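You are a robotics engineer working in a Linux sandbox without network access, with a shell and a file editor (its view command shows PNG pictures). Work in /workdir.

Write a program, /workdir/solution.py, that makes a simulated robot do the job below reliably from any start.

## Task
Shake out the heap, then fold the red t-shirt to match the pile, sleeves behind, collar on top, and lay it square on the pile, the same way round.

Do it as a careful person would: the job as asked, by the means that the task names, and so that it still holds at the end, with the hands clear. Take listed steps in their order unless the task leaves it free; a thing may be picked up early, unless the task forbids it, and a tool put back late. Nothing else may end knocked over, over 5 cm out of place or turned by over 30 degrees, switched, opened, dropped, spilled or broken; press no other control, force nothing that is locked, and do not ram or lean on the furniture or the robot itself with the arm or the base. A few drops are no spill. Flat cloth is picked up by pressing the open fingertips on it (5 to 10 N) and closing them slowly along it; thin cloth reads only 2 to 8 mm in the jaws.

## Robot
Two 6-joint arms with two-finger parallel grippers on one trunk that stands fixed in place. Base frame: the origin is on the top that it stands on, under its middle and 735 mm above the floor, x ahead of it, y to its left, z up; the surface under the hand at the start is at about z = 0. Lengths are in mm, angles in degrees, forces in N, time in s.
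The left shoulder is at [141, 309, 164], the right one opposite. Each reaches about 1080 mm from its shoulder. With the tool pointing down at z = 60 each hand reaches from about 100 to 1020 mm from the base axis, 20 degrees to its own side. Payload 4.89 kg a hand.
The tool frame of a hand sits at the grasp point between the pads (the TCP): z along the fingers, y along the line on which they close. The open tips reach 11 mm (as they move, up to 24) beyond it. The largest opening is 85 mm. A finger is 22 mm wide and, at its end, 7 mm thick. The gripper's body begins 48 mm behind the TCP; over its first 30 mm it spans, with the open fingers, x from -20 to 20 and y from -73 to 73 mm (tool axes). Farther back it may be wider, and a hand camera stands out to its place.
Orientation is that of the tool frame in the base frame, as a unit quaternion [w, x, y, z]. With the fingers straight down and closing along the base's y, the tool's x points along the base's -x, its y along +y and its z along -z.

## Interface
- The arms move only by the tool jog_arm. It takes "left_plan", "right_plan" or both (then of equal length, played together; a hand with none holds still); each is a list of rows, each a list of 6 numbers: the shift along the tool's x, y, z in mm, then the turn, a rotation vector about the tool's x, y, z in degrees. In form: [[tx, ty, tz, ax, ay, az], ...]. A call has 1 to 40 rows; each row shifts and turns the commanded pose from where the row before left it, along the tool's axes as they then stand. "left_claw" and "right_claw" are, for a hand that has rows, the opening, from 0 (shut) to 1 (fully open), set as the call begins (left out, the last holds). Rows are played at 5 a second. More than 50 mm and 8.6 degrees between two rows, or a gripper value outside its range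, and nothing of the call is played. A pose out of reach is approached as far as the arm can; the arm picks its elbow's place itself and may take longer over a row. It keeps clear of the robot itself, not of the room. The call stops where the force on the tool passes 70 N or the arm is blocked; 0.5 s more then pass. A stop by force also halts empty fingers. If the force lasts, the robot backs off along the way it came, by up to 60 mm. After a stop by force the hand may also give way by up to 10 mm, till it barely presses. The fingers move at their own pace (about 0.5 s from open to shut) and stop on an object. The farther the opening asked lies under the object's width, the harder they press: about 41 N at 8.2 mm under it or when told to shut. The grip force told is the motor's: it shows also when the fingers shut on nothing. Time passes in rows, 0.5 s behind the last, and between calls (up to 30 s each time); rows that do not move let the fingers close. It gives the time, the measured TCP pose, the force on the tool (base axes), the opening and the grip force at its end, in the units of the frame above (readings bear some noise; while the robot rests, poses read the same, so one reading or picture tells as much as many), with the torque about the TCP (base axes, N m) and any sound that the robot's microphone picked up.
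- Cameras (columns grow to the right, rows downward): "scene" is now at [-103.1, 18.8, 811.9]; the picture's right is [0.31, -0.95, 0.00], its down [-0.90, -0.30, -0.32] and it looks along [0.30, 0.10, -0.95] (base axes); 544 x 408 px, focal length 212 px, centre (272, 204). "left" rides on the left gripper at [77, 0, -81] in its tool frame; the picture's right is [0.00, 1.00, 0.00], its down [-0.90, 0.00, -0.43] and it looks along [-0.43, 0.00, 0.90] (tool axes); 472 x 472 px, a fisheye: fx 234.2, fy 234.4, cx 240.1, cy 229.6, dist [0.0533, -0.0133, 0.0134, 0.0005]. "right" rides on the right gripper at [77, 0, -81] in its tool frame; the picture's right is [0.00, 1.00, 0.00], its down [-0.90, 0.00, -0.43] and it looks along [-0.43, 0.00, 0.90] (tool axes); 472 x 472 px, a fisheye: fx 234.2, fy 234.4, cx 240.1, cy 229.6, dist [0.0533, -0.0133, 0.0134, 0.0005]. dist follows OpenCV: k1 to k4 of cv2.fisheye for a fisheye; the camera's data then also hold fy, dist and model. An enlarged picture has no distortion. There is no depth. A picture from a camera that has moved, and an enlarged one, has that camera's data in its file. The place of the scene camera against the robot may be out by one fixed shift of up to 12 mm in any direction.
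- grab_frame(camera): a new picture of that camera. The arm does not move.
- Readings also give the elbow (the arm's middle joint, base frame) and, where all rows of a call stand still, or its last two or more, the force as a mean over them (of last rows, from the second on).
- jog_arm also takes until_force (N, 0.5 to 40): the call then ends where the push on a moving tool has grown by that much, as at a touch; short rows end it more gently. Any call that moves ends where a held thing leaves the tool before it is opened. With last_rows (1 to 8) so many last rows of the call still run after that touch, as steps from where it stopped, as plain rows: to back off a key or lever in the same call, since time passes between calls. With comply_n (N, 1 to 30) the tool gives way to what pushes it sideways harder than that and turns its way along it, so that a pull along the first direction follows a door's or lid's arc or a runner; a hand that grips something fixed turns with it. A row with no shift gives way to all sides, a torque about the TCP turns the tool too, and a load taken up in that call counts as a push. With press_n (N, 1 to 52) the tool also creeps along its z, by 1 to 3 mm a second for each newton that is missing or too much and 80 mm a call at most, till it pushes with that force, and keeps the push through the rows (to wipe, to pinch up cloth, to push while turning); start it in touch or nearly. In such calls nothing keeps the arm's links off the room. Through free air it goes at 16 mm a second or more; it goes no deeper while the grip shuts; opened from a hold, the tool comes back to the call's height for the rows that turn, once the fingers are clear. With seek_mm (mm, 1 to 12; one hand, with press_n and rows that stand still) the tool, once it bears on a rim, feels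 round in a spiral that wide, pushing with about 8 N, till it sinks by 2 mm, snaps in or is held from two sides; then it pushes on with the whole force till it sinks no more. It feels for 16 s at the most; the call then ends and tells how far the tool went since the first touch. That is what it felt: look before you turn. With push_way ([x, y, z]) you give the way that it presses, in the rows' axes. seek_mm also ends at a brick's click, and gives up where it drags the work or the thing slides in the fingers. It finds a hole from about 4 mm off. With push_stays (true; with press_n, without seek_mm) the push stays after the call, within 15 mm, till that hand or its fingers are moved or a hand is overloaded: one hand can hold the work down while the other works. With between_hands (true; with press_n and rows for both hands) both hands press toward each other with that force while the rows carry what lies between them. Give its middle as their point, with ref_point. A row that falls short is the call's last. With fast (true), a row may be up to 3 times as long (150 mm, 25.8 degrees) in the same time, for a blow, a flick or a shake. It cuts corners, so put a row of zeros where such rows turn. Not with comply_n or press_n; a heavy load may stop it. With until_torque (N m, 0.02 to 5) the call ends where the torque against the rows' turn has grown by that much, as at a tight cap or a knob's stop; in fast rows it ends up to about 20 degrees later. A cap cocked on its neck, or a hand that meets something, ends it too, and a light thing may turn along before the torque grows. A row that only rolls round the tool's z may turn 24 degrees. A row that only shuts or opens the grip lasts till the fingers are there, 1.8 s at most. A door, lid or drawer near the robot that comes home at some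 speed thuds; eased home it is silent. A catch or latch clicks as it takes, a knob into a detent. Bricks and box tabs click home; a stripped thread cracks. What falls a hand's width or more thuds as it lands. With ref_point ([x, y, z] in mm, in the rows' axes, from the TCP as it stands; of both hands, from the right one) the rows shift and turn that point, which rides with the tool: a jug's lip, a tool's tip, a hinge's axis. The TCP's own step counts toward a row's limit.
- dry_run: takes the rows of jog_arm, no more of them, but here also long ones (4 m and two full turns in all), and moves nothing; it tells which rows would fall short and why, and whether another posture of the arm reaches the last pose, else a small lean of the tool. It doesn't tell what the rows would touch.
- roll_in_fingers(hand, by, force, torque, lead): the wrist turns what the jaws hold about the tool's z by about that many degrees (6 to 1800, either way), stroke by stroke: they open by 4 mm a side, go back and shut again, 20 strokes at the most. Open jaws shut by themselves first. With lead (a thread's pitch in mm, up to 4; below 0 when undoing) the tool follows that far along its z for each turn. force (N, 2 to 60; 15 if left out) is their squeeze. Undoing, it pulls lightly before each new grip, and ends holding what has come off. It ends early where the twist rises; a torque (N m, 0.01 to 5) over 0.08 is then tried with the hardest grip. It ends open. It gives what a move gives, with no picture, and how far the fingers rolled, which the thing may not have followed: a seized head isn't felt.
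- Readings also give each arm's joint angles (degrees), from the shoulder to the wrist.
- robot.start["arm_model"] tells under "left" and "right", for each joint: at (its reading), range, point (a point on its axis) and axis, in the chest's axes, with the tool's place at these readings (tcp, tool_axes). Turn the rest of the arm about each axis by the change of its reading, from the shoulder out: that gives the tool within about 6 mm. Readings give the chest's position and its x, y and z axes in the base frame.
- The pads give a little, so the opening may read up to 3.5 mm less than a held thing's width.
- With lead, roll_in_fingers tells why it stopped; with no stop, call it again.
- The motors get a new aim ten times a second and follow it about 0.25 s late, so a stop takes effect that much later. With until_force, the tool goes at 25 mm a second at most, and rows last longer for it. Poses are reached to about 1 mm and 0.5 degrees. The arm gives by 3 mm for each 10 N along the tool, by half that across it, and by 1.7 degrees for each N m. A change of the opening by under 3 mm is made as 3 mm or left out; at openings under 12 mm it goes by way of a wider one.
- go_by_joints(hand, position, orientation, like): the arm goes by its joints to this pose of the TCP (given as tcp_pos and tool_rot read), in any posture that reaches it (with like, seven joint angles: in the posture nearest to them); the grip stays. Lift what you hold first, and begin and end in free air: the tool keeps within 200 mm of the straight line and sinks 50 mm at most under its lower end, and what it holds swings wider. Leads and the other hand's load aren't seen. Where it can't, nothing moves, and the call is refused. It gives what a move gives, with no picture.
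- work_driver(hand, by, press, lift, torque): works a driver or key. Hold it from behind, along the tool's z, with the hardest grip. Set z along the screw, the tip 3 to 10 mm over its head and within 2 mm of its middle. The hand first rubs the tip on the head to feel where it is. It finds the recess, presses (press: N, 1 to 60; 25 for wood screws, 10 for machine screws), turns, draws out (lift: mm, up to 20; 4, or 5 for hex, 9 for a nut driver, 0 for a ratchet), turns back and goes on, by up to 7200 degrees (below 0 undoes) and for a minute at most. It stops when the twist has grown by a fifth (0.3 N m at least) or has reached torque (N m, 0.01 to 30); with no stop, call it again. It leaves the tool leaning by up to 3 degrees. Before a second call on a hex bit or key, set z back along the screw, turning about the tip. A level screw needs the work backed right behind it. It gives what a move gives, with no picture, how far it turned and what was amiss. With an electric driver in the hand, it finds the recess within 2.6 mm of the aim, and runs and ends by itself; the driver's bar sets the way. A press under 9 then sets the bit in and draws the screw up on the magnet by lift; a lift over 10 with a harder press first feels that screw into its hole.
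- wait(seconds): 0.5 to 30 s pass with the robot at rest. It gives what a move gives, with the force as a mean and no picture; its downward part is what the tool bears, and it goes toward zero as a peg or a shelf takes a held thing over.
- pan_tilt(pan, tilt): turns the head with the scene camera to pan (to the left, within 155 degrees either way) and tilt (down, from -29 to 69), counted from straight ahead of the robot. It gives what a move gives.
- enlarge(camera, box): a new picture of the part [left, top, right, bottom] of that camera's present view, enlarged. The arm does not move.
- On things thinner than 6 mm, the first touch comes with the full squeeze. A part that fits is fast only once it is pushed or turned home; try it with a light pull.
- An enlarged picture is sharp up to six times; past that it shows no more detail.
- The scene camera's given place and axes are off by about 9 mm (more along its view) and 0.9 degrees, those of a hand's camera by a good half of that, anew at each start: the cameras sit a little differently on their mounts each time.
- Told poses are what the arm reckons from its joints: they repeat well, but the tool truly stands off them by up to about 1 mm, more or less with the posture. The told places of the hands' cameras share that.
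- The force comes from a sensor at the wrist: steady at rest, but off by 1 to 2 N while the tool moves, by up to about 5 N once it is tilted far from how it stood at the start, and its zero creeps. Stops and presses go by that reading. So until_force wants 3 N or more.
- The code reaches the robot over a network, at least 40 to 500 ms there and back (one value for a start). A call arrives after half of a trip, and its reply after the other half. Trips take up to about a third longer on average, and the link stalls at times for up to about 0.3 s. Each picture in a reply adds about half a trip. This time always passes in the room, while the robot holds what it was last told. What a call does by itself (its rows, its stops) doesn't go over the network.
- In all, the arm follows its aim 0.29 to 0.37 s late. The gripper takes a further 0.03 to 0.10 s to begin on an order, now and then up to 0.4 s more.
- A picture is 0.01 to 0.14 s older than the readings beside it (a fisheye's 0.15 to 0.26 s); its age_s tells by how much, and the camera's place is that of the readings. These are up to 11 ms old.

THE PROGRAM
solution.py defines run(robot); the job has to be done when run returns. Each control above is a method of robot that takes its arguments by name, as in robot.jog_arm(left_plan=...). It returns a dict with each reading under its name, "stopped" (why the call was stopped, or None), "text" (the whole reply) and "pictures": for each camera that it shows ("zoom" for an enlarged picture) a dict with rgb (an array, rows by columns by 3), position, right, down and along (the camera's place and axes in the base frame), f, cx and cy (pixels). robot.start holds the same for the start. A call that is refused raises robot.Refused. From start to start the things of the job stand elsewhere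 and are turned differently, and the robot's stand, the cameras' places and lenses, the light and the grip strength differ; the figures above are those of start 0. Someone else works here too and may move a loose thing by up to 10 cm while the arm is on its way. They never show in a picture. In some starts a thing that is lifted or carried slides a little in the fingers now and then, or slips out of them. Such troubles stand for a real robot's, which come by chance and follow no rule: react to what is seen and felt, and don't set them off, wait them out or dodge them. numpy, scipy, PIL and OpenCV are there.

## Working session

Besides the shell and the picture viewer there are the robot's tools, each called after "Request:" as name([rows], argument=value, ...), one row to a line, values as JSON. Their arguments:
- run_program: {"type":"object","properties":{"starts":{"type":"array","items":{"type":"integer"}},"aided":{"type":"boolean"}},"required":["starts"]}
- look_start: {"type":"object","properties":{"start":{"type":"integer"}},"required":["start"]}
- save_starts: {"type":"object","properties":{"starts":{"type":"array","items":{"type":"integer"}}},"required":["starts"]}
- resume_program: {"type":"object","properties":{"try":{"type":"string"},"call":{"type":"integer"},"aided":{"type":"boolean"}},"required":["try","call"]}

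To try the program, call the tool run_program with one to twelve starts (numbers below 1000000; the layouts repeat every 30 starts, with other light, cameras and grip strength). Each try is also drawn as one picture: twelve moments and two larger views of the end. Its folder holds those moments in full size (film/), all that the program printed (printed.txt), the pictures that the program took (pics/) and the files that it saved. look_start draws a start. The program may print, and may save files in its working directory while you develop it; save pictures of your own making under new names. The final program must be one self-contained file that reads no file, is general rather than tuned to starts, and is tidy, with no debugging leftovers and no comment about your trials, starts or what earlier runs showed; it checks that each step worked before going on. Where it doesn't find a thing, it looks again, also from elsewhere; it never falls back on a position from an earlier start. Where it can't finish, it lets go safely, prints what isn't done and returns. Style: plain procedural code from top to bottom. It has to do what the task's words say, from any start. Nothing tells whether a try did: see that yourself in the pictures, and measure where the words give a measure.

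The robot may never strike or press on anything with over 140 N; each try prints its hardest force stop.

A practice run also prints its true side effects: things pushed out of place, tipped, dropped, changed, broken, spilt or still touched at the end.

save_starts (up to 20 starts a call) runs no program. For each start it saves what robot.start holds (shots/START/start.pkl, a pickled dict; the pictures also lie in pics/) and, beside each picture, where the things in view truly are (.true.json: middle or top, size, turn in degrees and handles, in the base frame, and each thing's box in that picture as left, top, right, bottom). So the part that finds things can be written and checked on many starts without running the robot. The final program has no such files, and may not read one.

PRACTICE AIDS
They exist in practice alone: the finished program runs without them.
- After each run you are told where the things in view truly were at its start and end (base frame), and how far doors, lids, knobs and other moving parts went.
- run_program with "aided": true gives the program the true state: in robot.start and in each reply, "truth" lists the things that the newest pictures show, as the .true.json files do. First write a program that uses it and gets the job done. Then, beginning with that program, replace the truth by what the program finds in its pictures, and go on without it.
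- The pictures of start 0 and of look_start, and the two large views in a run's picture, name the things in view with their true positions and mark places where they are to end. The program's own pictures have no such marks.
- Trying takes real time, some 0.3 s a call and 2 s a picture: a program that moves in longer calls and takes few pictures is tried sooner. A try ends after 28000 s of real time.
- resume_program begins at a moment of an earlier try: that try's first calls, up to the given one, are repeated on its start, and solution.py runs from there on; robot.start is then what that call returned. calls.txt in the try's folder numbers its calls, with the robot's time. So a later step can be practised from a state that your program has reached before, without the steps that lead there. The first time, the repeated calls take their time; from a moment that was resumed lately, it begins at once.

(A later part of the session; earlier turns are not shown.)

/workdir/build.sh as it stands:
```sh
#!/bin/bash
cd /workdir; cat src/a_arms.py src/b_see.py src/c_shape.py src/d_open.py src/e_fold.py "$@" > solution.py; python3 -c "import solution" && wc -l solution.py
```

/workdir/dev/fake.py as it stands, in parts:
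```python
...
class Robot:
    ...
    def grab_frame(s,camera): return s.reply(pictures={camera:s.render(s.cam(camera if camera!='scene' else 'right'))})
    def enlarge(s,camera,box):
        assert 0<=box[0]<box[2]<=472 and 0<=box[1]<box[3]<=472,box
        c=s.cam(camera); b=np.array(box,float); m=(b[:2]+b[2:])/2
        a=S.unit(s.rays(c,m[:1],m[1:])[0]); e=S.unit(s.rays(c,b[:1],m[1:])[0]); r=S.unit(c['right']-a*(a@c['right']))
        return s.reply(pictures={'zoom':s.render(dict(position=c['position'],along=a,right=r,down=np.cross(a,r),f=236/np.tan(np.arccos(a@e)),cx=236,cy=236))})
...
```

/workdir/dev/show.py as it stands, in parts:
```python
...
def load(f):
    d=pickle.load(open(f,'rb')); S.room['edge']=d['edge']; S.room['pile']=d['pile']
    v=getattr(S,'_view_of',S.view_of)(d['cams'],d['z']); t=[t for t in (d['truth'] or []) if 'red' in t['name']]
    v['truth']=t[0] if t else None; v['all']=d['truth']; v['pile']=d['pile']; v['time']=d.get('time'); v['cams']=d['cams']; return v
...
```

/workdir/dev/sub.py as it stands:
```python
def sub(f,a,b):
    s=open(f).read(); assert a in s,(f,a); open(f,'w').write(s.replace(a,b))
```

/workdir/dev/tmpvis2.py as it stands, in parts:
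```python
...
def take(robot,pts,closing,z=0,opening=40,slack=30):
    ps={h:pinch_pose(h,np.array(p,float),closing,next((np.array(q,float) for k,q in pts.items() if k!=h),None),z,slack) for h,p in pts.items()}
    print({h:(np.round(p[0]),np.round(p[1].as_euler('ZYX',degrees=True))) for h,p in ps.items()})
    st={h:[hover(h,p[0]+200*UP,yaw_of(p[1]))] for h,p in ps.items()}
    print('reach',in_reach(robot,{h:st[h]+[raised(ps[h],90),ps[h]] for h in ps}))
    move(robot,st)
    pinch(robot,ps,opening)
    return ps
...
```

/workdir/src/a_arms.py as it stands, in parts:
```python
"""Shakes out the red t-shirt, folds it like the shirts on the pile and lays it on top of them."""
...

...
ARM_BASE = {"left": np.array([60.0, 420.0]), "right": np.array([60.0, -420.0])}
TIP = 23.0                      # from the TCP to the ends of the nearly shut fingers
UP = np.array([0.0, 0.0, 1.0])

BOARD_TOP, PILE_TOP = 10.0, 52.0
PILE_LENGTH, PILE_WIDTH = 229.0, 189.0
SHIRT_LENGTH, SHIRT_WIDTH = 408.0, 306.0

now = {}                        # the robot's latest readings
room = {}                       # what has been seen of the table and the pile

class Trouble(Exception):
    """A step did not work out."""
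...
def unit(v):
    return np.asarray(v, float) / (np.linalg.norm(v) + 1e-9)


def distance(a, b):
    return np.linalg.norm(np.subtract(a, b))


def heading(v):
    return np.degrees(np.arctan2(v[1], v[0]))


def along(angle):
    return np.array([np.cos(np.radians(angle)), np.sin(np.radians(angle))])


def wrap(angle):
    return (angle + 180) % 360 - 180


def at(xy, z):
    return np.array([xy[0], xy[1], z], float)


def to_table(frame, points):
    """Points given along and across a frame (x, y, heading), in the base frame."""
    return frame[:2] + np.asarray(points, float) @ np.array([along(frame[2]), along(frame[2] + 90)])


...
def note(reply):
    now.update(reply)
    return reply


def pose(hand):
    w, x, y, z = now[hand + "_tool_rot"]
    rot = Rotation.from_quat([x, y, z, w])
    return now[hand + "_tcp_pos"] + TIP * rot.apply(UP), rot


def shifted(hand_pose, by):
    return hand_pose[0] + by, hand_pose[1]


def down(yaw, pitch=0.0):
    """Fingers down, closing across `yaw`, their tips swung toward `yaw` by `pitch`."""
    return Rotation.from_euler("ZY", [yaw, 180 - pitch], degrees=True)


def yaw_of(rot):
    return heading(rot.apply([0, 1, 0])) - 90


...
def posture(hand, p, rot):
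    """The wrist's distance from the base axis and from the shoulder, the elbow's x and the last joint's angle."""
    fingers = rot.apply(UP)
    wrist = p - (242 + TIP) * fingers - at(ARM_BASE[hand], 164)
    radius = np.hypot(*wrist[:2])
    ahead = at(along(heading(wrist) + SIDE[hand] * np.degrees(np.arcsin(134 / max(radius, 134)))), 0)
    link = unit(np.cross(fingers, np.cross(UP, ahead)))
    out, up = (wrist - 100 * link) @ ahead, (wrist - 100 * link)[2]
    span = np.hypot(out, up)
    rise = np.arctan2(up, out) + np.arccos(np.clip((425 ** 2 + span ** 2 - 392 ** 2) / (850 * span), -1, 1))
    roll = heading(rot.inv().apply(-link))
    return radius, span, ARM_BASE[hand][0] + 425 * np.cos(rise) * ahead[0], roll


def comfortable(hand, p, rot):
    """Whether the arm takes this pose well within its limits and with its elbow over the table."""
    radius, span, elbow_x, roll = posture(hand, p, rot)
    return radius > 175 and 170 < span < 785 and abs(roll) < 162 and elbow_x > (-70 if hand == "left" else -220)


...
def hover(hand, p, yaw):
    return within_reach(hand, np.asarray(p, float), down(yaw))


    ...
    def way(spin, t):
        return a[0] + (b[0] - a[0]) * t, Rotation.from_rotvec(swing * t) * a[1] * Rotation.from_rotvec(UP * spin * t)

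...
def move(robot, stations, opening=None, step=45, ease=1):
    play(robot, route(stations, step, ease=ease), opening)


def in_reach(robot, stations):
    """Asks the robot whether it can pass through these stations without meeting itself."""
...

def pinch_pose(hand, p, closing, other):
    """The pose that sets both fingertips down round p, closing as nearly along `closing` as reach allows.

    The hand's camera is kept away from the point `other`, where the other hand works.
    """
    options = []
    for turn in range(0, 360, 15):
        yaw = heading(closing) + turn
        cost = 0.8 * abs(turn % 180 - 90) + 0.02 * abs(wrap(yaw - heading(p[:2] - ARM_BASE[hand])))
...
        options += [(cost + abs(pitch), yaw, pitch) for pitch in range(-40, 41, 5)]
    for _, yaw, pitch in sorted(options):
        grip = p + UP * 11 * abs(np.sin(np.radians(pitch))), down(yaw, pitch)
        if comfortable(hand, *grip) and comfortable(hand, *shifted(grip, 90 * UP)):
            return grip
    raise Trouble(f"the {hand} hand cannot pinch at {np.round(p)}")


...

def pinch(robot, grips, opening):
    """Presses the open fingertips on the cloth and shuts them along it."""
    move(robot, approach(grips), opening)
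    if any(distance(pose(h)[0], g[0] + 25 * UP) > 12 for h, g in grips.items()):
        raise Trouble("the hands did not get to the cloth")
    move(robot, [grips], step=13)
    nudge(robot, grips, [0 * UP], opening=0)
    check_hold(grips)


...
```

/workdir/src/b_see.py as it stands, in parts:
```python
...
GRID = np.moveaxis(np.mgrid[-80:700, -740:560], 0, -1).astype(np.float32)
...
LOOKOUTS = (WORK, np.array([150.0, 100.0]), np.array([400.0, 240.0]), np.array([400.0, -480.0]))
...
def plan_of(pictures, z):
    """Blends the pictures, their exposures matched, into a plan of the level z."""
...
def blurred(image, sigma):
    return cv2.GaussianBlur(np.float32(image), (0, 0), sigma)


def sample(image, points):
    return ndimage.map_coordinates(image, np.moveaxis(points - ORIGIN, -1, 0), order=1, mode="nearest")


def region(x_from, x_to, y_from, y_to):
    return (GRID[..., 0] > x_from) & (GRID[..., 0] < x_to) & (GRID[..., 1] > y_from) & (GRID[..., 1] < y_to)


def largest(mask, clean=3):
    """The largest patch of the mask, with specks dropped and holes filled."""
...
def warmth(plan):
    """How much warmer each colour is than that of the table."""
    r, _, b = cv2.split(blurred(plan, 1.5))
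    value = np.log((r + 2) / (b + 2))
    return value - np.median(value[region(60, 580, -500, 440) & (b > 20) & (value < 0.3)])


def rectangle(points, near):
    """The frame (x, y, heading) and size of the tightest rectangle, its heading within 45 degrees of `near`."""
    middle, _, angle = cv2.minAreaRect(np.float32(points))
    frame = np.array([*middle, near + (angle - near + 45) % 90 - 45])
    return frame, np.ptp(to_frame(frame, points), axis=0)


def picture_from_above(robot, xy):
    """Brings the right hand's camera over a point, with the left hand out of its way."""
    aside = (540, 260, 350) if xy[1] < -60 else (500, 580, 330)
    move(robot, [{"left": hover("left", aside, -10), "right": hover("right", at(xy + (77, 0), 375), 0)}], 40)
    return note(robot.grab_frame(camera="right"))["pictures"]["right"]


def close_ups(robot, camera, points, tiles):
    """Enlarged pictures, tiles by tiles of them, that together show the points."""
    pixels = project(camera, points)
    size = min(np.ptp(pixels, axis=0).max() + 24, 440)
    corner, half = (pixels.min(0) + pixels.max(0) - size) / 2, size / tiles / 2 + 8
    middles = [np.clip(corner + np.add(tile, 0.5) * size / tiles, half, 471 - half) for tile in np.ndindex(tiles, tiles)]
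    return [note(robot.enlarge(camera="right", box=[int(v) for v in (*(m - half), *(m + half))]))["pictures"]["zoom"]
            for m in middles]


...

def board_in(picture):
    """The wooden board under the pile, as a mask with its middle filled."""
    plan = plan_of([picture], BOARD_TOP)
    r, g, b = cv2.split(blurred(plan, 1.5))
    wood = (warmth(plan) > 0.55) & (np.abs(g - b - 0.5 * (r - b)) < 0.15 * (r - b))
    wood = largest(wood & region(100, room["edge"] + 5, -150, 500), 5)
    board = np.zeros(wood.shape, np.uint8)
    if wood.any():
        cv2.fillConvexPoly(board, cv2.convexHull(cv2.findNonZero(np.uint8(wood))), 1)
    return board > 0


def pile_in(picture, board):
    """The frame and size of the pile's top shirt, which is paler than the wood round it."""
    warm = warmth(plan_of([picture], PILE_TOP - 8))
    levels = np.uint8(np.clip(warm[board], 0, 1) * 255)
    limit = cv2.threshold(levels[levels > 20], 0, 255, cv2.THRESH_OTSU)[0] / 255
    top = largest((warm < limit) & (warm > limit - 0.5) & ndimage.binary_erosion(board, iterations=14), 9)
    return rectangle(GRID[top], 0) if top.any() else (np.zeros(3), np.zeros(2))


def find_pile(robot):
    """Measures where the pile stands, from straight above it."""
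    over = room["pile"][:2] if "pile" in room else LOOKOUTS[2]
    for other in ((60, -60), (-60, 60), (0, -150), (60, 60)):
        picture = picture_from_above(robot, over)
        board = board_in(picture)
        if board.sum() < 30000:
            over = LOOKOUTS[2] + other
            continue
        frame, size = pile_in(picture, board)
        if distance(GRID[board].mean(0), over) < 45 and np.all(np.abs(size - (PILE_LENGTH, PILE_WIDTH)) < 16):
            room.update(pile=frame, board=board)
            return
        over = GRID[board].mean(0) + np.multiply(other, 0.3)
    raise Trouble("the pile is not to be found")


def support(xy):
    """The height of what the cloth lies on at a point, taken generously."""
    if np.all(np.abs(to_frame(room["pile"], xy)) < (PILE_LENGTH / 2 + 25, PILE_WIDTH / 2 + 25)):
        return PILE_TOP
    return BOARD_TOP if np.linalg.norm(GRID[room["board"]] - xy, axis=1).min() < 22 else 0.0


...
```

View /tmp/t.png

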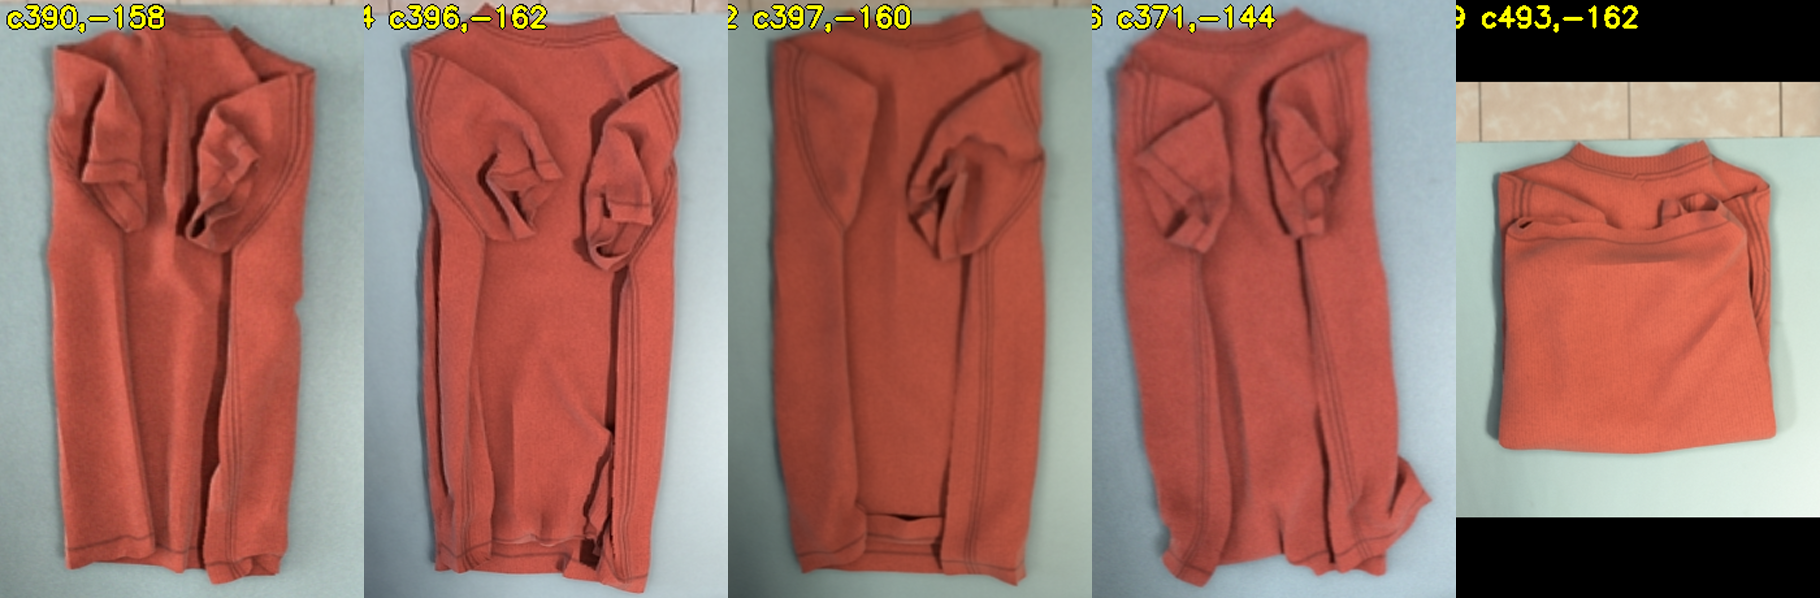

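```bash
cd /workdir; python3 - <<'E'
import sys; sys.path.insert(0,'dev')
from sub import sub
# ---- arms
s=open('src/a_arms.py').read()
a=s.index('def pinch_pose'); b=s.index('def pinch(robot')
s=s[:a]+'''def pinch_poses(hand, p, closing, other):
    """The poses that set both fingertips down round p, each with a cost.

    The best close along `closing`, stand upright and keep the camera away from `other`, where the other hand works.
    """
    options = []
    for turn in range(0, 360, 15):
        yaw = heading(closing) + turn
        cost = 0.8 * abs(turn % 180 - 90) + 0.02 * abs(wrap(yaw - heading(p[:2] - ARM_BASE[hand])))
        cost += 60 * max(0, -along(yaw) @ unit((other - p)[:2])) * (distance(other, p) < 250)
        options += [(cost + abs(pitch), yaw, pitch) for pitch in range(-40, 41, 5)]
    for cost, yaw, pitch in sorted(options):
        grip = p + UP * 11 * abs(np.sin(np.radians(pitch))), down(yaw, pitch)
        if comfortable(hand, *grip) and comfortable(hand, *shifted(grip, 90 * UP)):
            yield cost, grip, grip[0] - (WRIST + TIP) * grip[1].apply(UP)


def approach(grips):
    return [{h: hover(h, g[0] + 190 * UP, yaw_of(g[1])) for h, g in grips.items()},
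            {h: shifted(g, 90 * UP) for h, g in grips.items()},
            {h: shifted(g, 25 * UP) for h, g in grips.items()}]


def plan_grips(robot, choices, closing):
    """Pinch poses for the first of the choices (each a point by hand) that the arms can take."""
    for points in choices:
        poses = [islice(pinch_poses(h, p, closing, other), 60) for (h, p), other in zip(points.items(), reversed(points.values()))]
        options = sorted(product(*poses), key=lambda option: sum(cost for cost, _, _ in option))
        wrist_gap = 125
        for option in options:
            gap = distance(option[0][2], option[-1][2])
            if len(option) == 2 and gap < wrist_gap:
                continue
            grips = {h: grip for h, (_, grip, _) in zip(points, option)}
            with suppress(Trouble):
                if in_reach(robot, approach(grips) + [grips]):
                    return grips
            wrist_gap = gap + 40
    raise Trouble("the cloth is out of reach there")


'''+s[b:]
s=s.replace('from itertools import combinations, permutations','from contextlib import suppress\nfrom itertools import combinations, islice, permutations, product')
s=s.replace('UP = np.array','WRIST = 242.0                   # from the TCP back to the wrist\nUP = np.array').replace('(242 + TIP)','(WRIST + TIP)')
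s=s.replace('SHIRT_LENGTH, SHIRT_WIDTH = 408.0, 306.0','SHIRT_LENGTH = 428.0')
s=s.replace('room = {}                       # what has been seen of the table and the pile','room = {}                       # what has been seen of the table, the pile and the camera\'s own error')
open('src/a_arms.py','w').write(s)

# ---- seeing
sub('src/b_see.py','''def picture_from_above(robot, xy):
    """Brings the right hand's camera over a point, with the left hand out of its way."""
    aside = (540, 260, 350) if xy[1] < -60 else (500, 580, 330)
    move(robot, [{"left": hover("left", aside, -10), "right": hover("right", at(xy + (77, 0), 375), 0)}], 40)
    return note(robot.grab_frame(camera="right"))["pictures"]["right"]
''','''def picture_of(reply):
    """The right hand's picture in a reply, its place corrected by what is known of the camera's error."""
    picture, = note(reply)["pictures"].values()
    return dict(picture, position=picture["position"] - pose("right")[1].apply(room.get("camera error", np.zeros(3))))


def picture_from_above(robot, xy, yaw=0):
    """Brings the right hand's camera over a point, with the left hand out of its way."""
    aside = (540, 260, 350) if xy[1] < -60 else (500, 580, 330)
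    move(robot, [{"left": hover("left", aside, -10), "right": hover("right", at(xy + 77 * along(yaw), 375), yaw)}], 40)
    return picture_of(robot.grab_frame(camera="right"))
''')
sub('src/b_see.py','''    return [note(robot.enlarge(camera="right", box=[int(v) for v in (*(m - half), *(m + half))]))["pictures"]["zoom"]
            for m in middles]
''','''    return [picture_of(robot.enlarge(camera="right", box=[int(v) for v in (*(m - half), *(m + half))])) for m in middles]
''')
s=open('src/b_see.py').read()
a=s.index('def board_in'); b=s.index('def support')
s=s[:a]+'''def board_in(picture):
    """The wooden board under the pile, as a mask with its middle filled; None unless all of it is seen."""
    plan = plan_of([picture], BOARD_TOP)
    r, g, b = cv2.split(blurred(plan, 1.5))
    brown, warm = np.abs(g - b - 0.52 * (r - b)) < 0.17 * (r - b), warmth(plan)
    for limit in (0.44, 0.52, 0.36, 0.6):
        wood = largest(brown & (warm > limit) & region(100, room["edge"] + 15, -150, 500), 5)
        if wood.any():
            board = cv2.fillConvexPoly(np.zeros(wood.shape, np.uint8), cv2.convexHull(cv2.findNonZero(np.uint8(wood))), 1) > 0
            size = rectangle(GRID[board], 0)[1]
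            if np.all(np.abs(size - BOARD_SIZE) < 22) and board.sum() > 0.93 * size.prod():
                return board
    return None


def find_board(robot, first):
    for over in (first, LOOKOUTS[2], LOOKOUTS[2] - (50, 130), LOOKOUTS[2] + (40, 70)):
        picture = picture_from_above(robot, over)
        board = board_in(picture)
        if board is not None:
            return picture, board
    raise Trouble("the pile is not to be found")


def find_camera_error(robot):
    """Looks at the board twice from one place, the hand turned half round in between: the error turns with it."""
    middle = GRID[find_board(robot, LOOKOUTS[2] - (0, 150))[1]].mean(0)
    for aside in (150, 100, 60):
        boards, turns = [], []
        for yaw in (0, 180):
            boards.append(board_in(picture_from_above(robot, middle - (0, aside), yaw)))
            turns.append(pose("right")[1].as_matrix()[:2, :2])
        if all(board is not None for board in boards):
            error = np.linalg.solve(turns[0] - turns[1], GRID[boards[0]].mean(0) - GRID[boards[1]].mean(0))
            if np.linalg.norm(error) < 25:
                room["camera error"] = at(error, 0)
                break
    room["pile"] = at(middle, 0)


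def pile_in(picture, board):
    """The frame and size of the pile's top shirt, which is paler than the wood round it."""
    warm = warmth(plan_of([picture], PILE_TOP - 8))
    levels = np.uint8(np.clip(warm[board], 0, 1) * 255)
    limit = cv2.threshold(levels[levels > 20], 0, 255, cv2.THRESH_OTSU)[0] / 255
    top = largest((warm < limit) & (warm > limit - 0.5) & ndimage.binary_erosion(board, iterations=14), 9)
    return rectangle(GRID[top], 0) if top.any() else (np.zeros(3), np.zeros(2))


def find_pile(robot):
    """Measures where the pile stands, from straight above it."""
    over = room["pile"][:2]
    for other in ((0, 0), (20, -20), (-20, 20), (0, -30)):
        picture, board = find_board(robot, over)
        frame, size = pile_in(picture, board)
        over = GRID[board].mean(0) + other
        if distance(over, picture["position"][:2]) < 90 and np.all(np.abs(size - (PILE_LENGTH, PILE_WIDTH)) < 18):
            room.update(pile=frame, board=board)
            return
    raise Trouble("the pile's top shirt is not to be made out")


'''+s[b:]
s=s.replace('''        return PILE_TOP
''','''        return PILE_TOP + 3
''')
open('src/b_see.py','w').write(s)
sub('src/a_arms.py','PILE_LENGTH, PILE_WIDTH = 229.0, 189.0','BOARD_SIZE = (280.0, 250.0)\nPILE_LENGTH, PILE_WIDTH = 229.0, 189.0')
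E
./build.sh; cat > /tmp/a.py <<'E'
import sys,glob,json,re; sys.path[:0]=['/workdir','/workdir/dev']
import numpy as np,cv2,geo,solution as S,show
for k in range(4,16):
    T={x['name']:x for x in json.load(open(f'/workdir/shots/{k}/pics/000_scene.true.json'))['things']}
    for f in sorted(glob.glob(f'/workdir/runs/017_start{k}/pics/0*right.png'))[1:4]:
        S.room['edge']=620; pic=geo.load(f); b=S.board_in(pic)
        if b is None: print(k,np.round(pic['position']),None); continue
        fr,sz=S.pile_in(pic,b); bf,bs=S.rectangle(S.GRID[b],0)
        print(k,np.round(pic['position']),'board',np.round(bs),np.round(S.GRID[b].mean(0)-T['linen board']['centre'][:2]),round(bf[2]+90-T['linen board']['yaw'],1),'pile',np.round(sz),np.round(fr-np.r_[T['folded cream t-shirt']['centre'][:2],T['folded cream t-shirt']['yaw']-90],1))
E
python3 /tmp/a.py
```

```text
861 solution.py
4 [ 399. -191.  479.] board [277. 250.] [-2. -2.] 0.6 pile [247. 213.] [ 1.1  6.8 -1.4]
4 [392. 226. 468.] board [275. 246.] [0. 4.] 0.4 pile [220. 186.] [ 2.   5.3 -1. ]
4 [150.  99. 478.] board [281. 248.] [-4.  1.] 0.5 pile [239. 219.] [ 5.1  6.  -2.6]
5 [ 400. -191.  479.] board [276. 251.] [-5. -7.] -0.1 pile [245. 213.] [-5.3  3.  -2.1]
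5 [391. 225. 470.] board [276. 248.] [-8. -3.] 0.1 pile [219. 185.] [-7.5  0.2 -0.1]
5 [150. 101. 479.] board [278. 248.] [-10.  -6.] -0.1 pile [238. 219.] [-3.9 -0.7 -1.8]
6 [ 400. -190.  479.] board [278. 245.] [  5. -11.] 0.2 pile [251. 198.] [11.3 -1.9  5.1]
6 [390. 226. 469.] board [279. 250.] [-3.  1.] -0.3 pile [225. 186.] [ 0.9  2.5 -0.1]
6 [356. 271. 467.] board [279. 250.] [-4.  1.] -0.3 pile [223. 187.] [-1.8  2.1 -0.5]
7 [ 400. -190.  478.] board [281. 255.] [ 2. -1.] -0.7 pile [255. 226.] [ 1.6  4.8 -1.9]
7 [390. 226. 470.] board [279. 250.] [-2. -1.] -0.5 pile [221. 186.] [-0.8  1.2  0. ]
7 [416. 247. 458.] board [281. 250.] [-0. -1.] -0.4 pile [221. 186.] [-1.   1.5  0. ]
8 [ 400. -190.  479.] board [270. 244.] [  8. -13.] 0.4 pile [239. 193.] [ 7.6 -5.9 -1.8]
8 [392. 224. 470.] board [272. 243.] [ 7. -0.] 0.0 pile [215. 181.] [7.5 3.3 0.8]
8 [458. 163. 474.] board [272. 243.] [ 9. -2.] 0.1 pile [217. 182.] [10.4  3.  -0.3]
9 [ 400. -191.  479.] board [270. 248.] [-4. -8.] 0.2 pile [239. 212.] [-2.6  0.7 -1.4]
9 [391. 226. 468.] board [272. 243.] [2. 6.] 0.1 pile [216. 180.] [4. 7. 0.]
9 [498. 218. 456.] None
10 [ 399. -190.  479.] board [272. 245.] [  1. -19.] 0.0 pile [240. 208.] [ 0.3 -8.6 -1. ]
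10 [391. 226. 469.] board [273. 243.] [ 2. -7.] -0.2 pile [218. 182.] [ 3.6 -4.1  0.2]
10 [150. 100. 478.] board [274. 244.] [ -3. -11.] 0.1 pile [233. 216.] [ 1.6 -3.7 -0.7]
11 [ 400. -190.  478.] board [277. 249.] [-6. -8.] 0.7 pile [246. 208.] [-4.2  2.2  1.1]
11 [391. 226. 468.] board [277. 248.] [-5. -0.] 0.3 pile [220. 184.] [-3.7  0.8  0.6]
11 [402. 249. 465.] board [277. 248.] [-5.  1.] 0.3 pile [220. 186.] [-2.5  2.8  0.7]
12 [ 400. -190.  479.] board [275. 252.] [  9. -10.] -0.5 pile [245. 213.] [ 9.8  0.3 -0.5]
12 [390. 225. 470.] board [272. 244.] [ 3. -1.] -1.0 pile [221. 182.] [ 6.5  1.3 -0.2]
12 [363. 230. 470.] board [273. 244.] [-1. -4.] -0.5 pile [218. 183.] [ 1.3 -1.9 -0.2]
13 [ 400. -190.  479.] board [280. 256.] [-8.  5.] 0.1 pile [249. 218.] [-8.  15.5 -1.1]
13 [391. 226. 470.] board [280. 250.] [-1. -1.] 0.1 pile [225. 191.] [0.8 1.8 0.9]
13 [444. 191. 470.] board [283. 250.] [-3. -1.] 0.3 pile [229. 189.] [2.1 0.4 0.4]
14 [ 400. -191.  478.] None
14 [391. 224. 470.] board [277. 247.] [ 2. -8.] 0.2 pile [220. 182.] [ 3.1 -5.4  1.4]
14 [411. 257. 458.] board [280. 246.] [ 2. -8.] 0.2 pile [220. 184.] [ 4.6 -7.9 -1.2]
15 [ 400. -190.  479.] board [278. 251.] [-12.  -4.] 0.3 pile [248. 214.] [-11.7   5.5  -0.7]
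15 [391. 226. 470.] board [278. 249.] [-12.  -2.] 0.2 pile [222. 186.] [-8.5 -0.6  0.7]
15 [395. 244. 464.] board [278. 249.] [-12.  -0.] 0.2 pile [222. 187.] [-7.6  1.4  0.8]
```

```bash
cd /workdir; cat > /tmp/a.py <<'E'
import sys,glob,json,re; sys.path[:0]=['/workdir','/workdir/dev']
import numpy as np,cv2,geo,solution as S,show
def refine(plan,frame,size):
    r,_,b=cv2.split(S.blurred(plan,1.0)); tint=(r-b)/(r+b+1)
    out=np.arange(-9,9.1,0.25); ends=[]
    for k in range(4):
        side=np.r_[frame[:2],frame[2]+90*k]; half=size[k%2]/2; wide=size[1-k%2]/2-15
        P=S.to_table(side,np.stack(np.meshgrid(half+out,np.linspace(-wide,wide,60),indexing='ij'),-1))
        prof=S.sample(tint,P).mean(1); fall=-np.gradient(prof); w=np.clip(fall-fall.max()/2,0,None)
        ends.append(half+out@w/w.sum())
    e=np.array(ends); return np.r_[S.to_table(frame,(e[:2]-e[2:])/2),frame[2]],e[:2]+e[2:]
for k in range(4,16):
    T={x['name']:x for x in json.load(open(f'/workdir/shots/{k}/pics/000_scene.true.json'))['things']}
    edge=float(re.search(r'edge (\d+)',open(f'/workdir/runs/017_start{k}/printed.txt').read())[1])
    f=sorted(glob.glob(f'/workdir/runs/017_start{k}/pics/0*right.png'))[2]
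    S.room['edge']=620; pic=geo.load(f); b=S.board_in(pic); bf,bs=S.rectangle(S.GRID[b],0)
    fr,sz=refine(S.plan_of([pic],10),bf,bs); s=(sz/(280,250)).mean()-1
    e=fr[:2]-T['linen board']['centre'][:2]-(fr[:2]-pic['position'][:2])*s
    print(k,T['linen board'].get('size'),np.round(bs),np.round(sz,1),round(s*100,1),np.round(e,1),edge,round(edge-e[0]-(edge-400)*s,1))
E
python3 /tmp/a.py
```

```text
4 [250.0, 280.0, 10.0] [275. 246.] [278.3 247.9] -0.7 [0.6 4. ] 621.0 622.0
5 [250.0, 280.0, 10.0] [276. 248.] [278.3 248.6] -0.6 [-7.7 -2. ] 613.0 622.0
6 [250.0, 280.0, 10.0] [279. 250.] [281.1 251.1] 0.4 [-2.5  1.5] 619.0 620.5
7 [250.0, 280.0, 10.0] [279. 250.] [280.8 250.8] 0.3 [-1.8 -0. ] 619.0 620.1
8 [250.0, 280.0, 10.0] [272. 243.] [274.  244.6] -2.2 [ 8.7 -0. ] 624.0 620.2
9 [250.0, 280.0, 10.0] [272. 243.] [274.6 245.3] -1.9 [3.8 8.2] 623.0 623.4
10 [250.0, 280.0, 10.0] [273. 243.] [274.9 244.9] -1.9 [ 1.7 -5. ] 619.0 621.6
11 [250.0, 280.0, 10.0] [277. 248.] [279.5 249.7] -0.2 [-5.1  0.6] 617.0 622.4
12 [250.0, 280.0, 10.0] [272. 244.] [275.8 246. ] -1.6 [3.1 1.2] 621.0 621.4
13 [250.0, 280.0, 10.0] [280. 250.] [283.4 252.8] 1.2 [-0.9  0. ] 627.0 625.3
14 [250.0, 280.0, 10.0] [277. 247.] [278.1 247.9] -0.8 [ 2.3 -6.2] 628.0 627.4
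15 [250.0, 280.0, 10.0] [278. 249.] [280.4 250.2] 0.1 [-11.6  -1.4] 610.0 621.4
```

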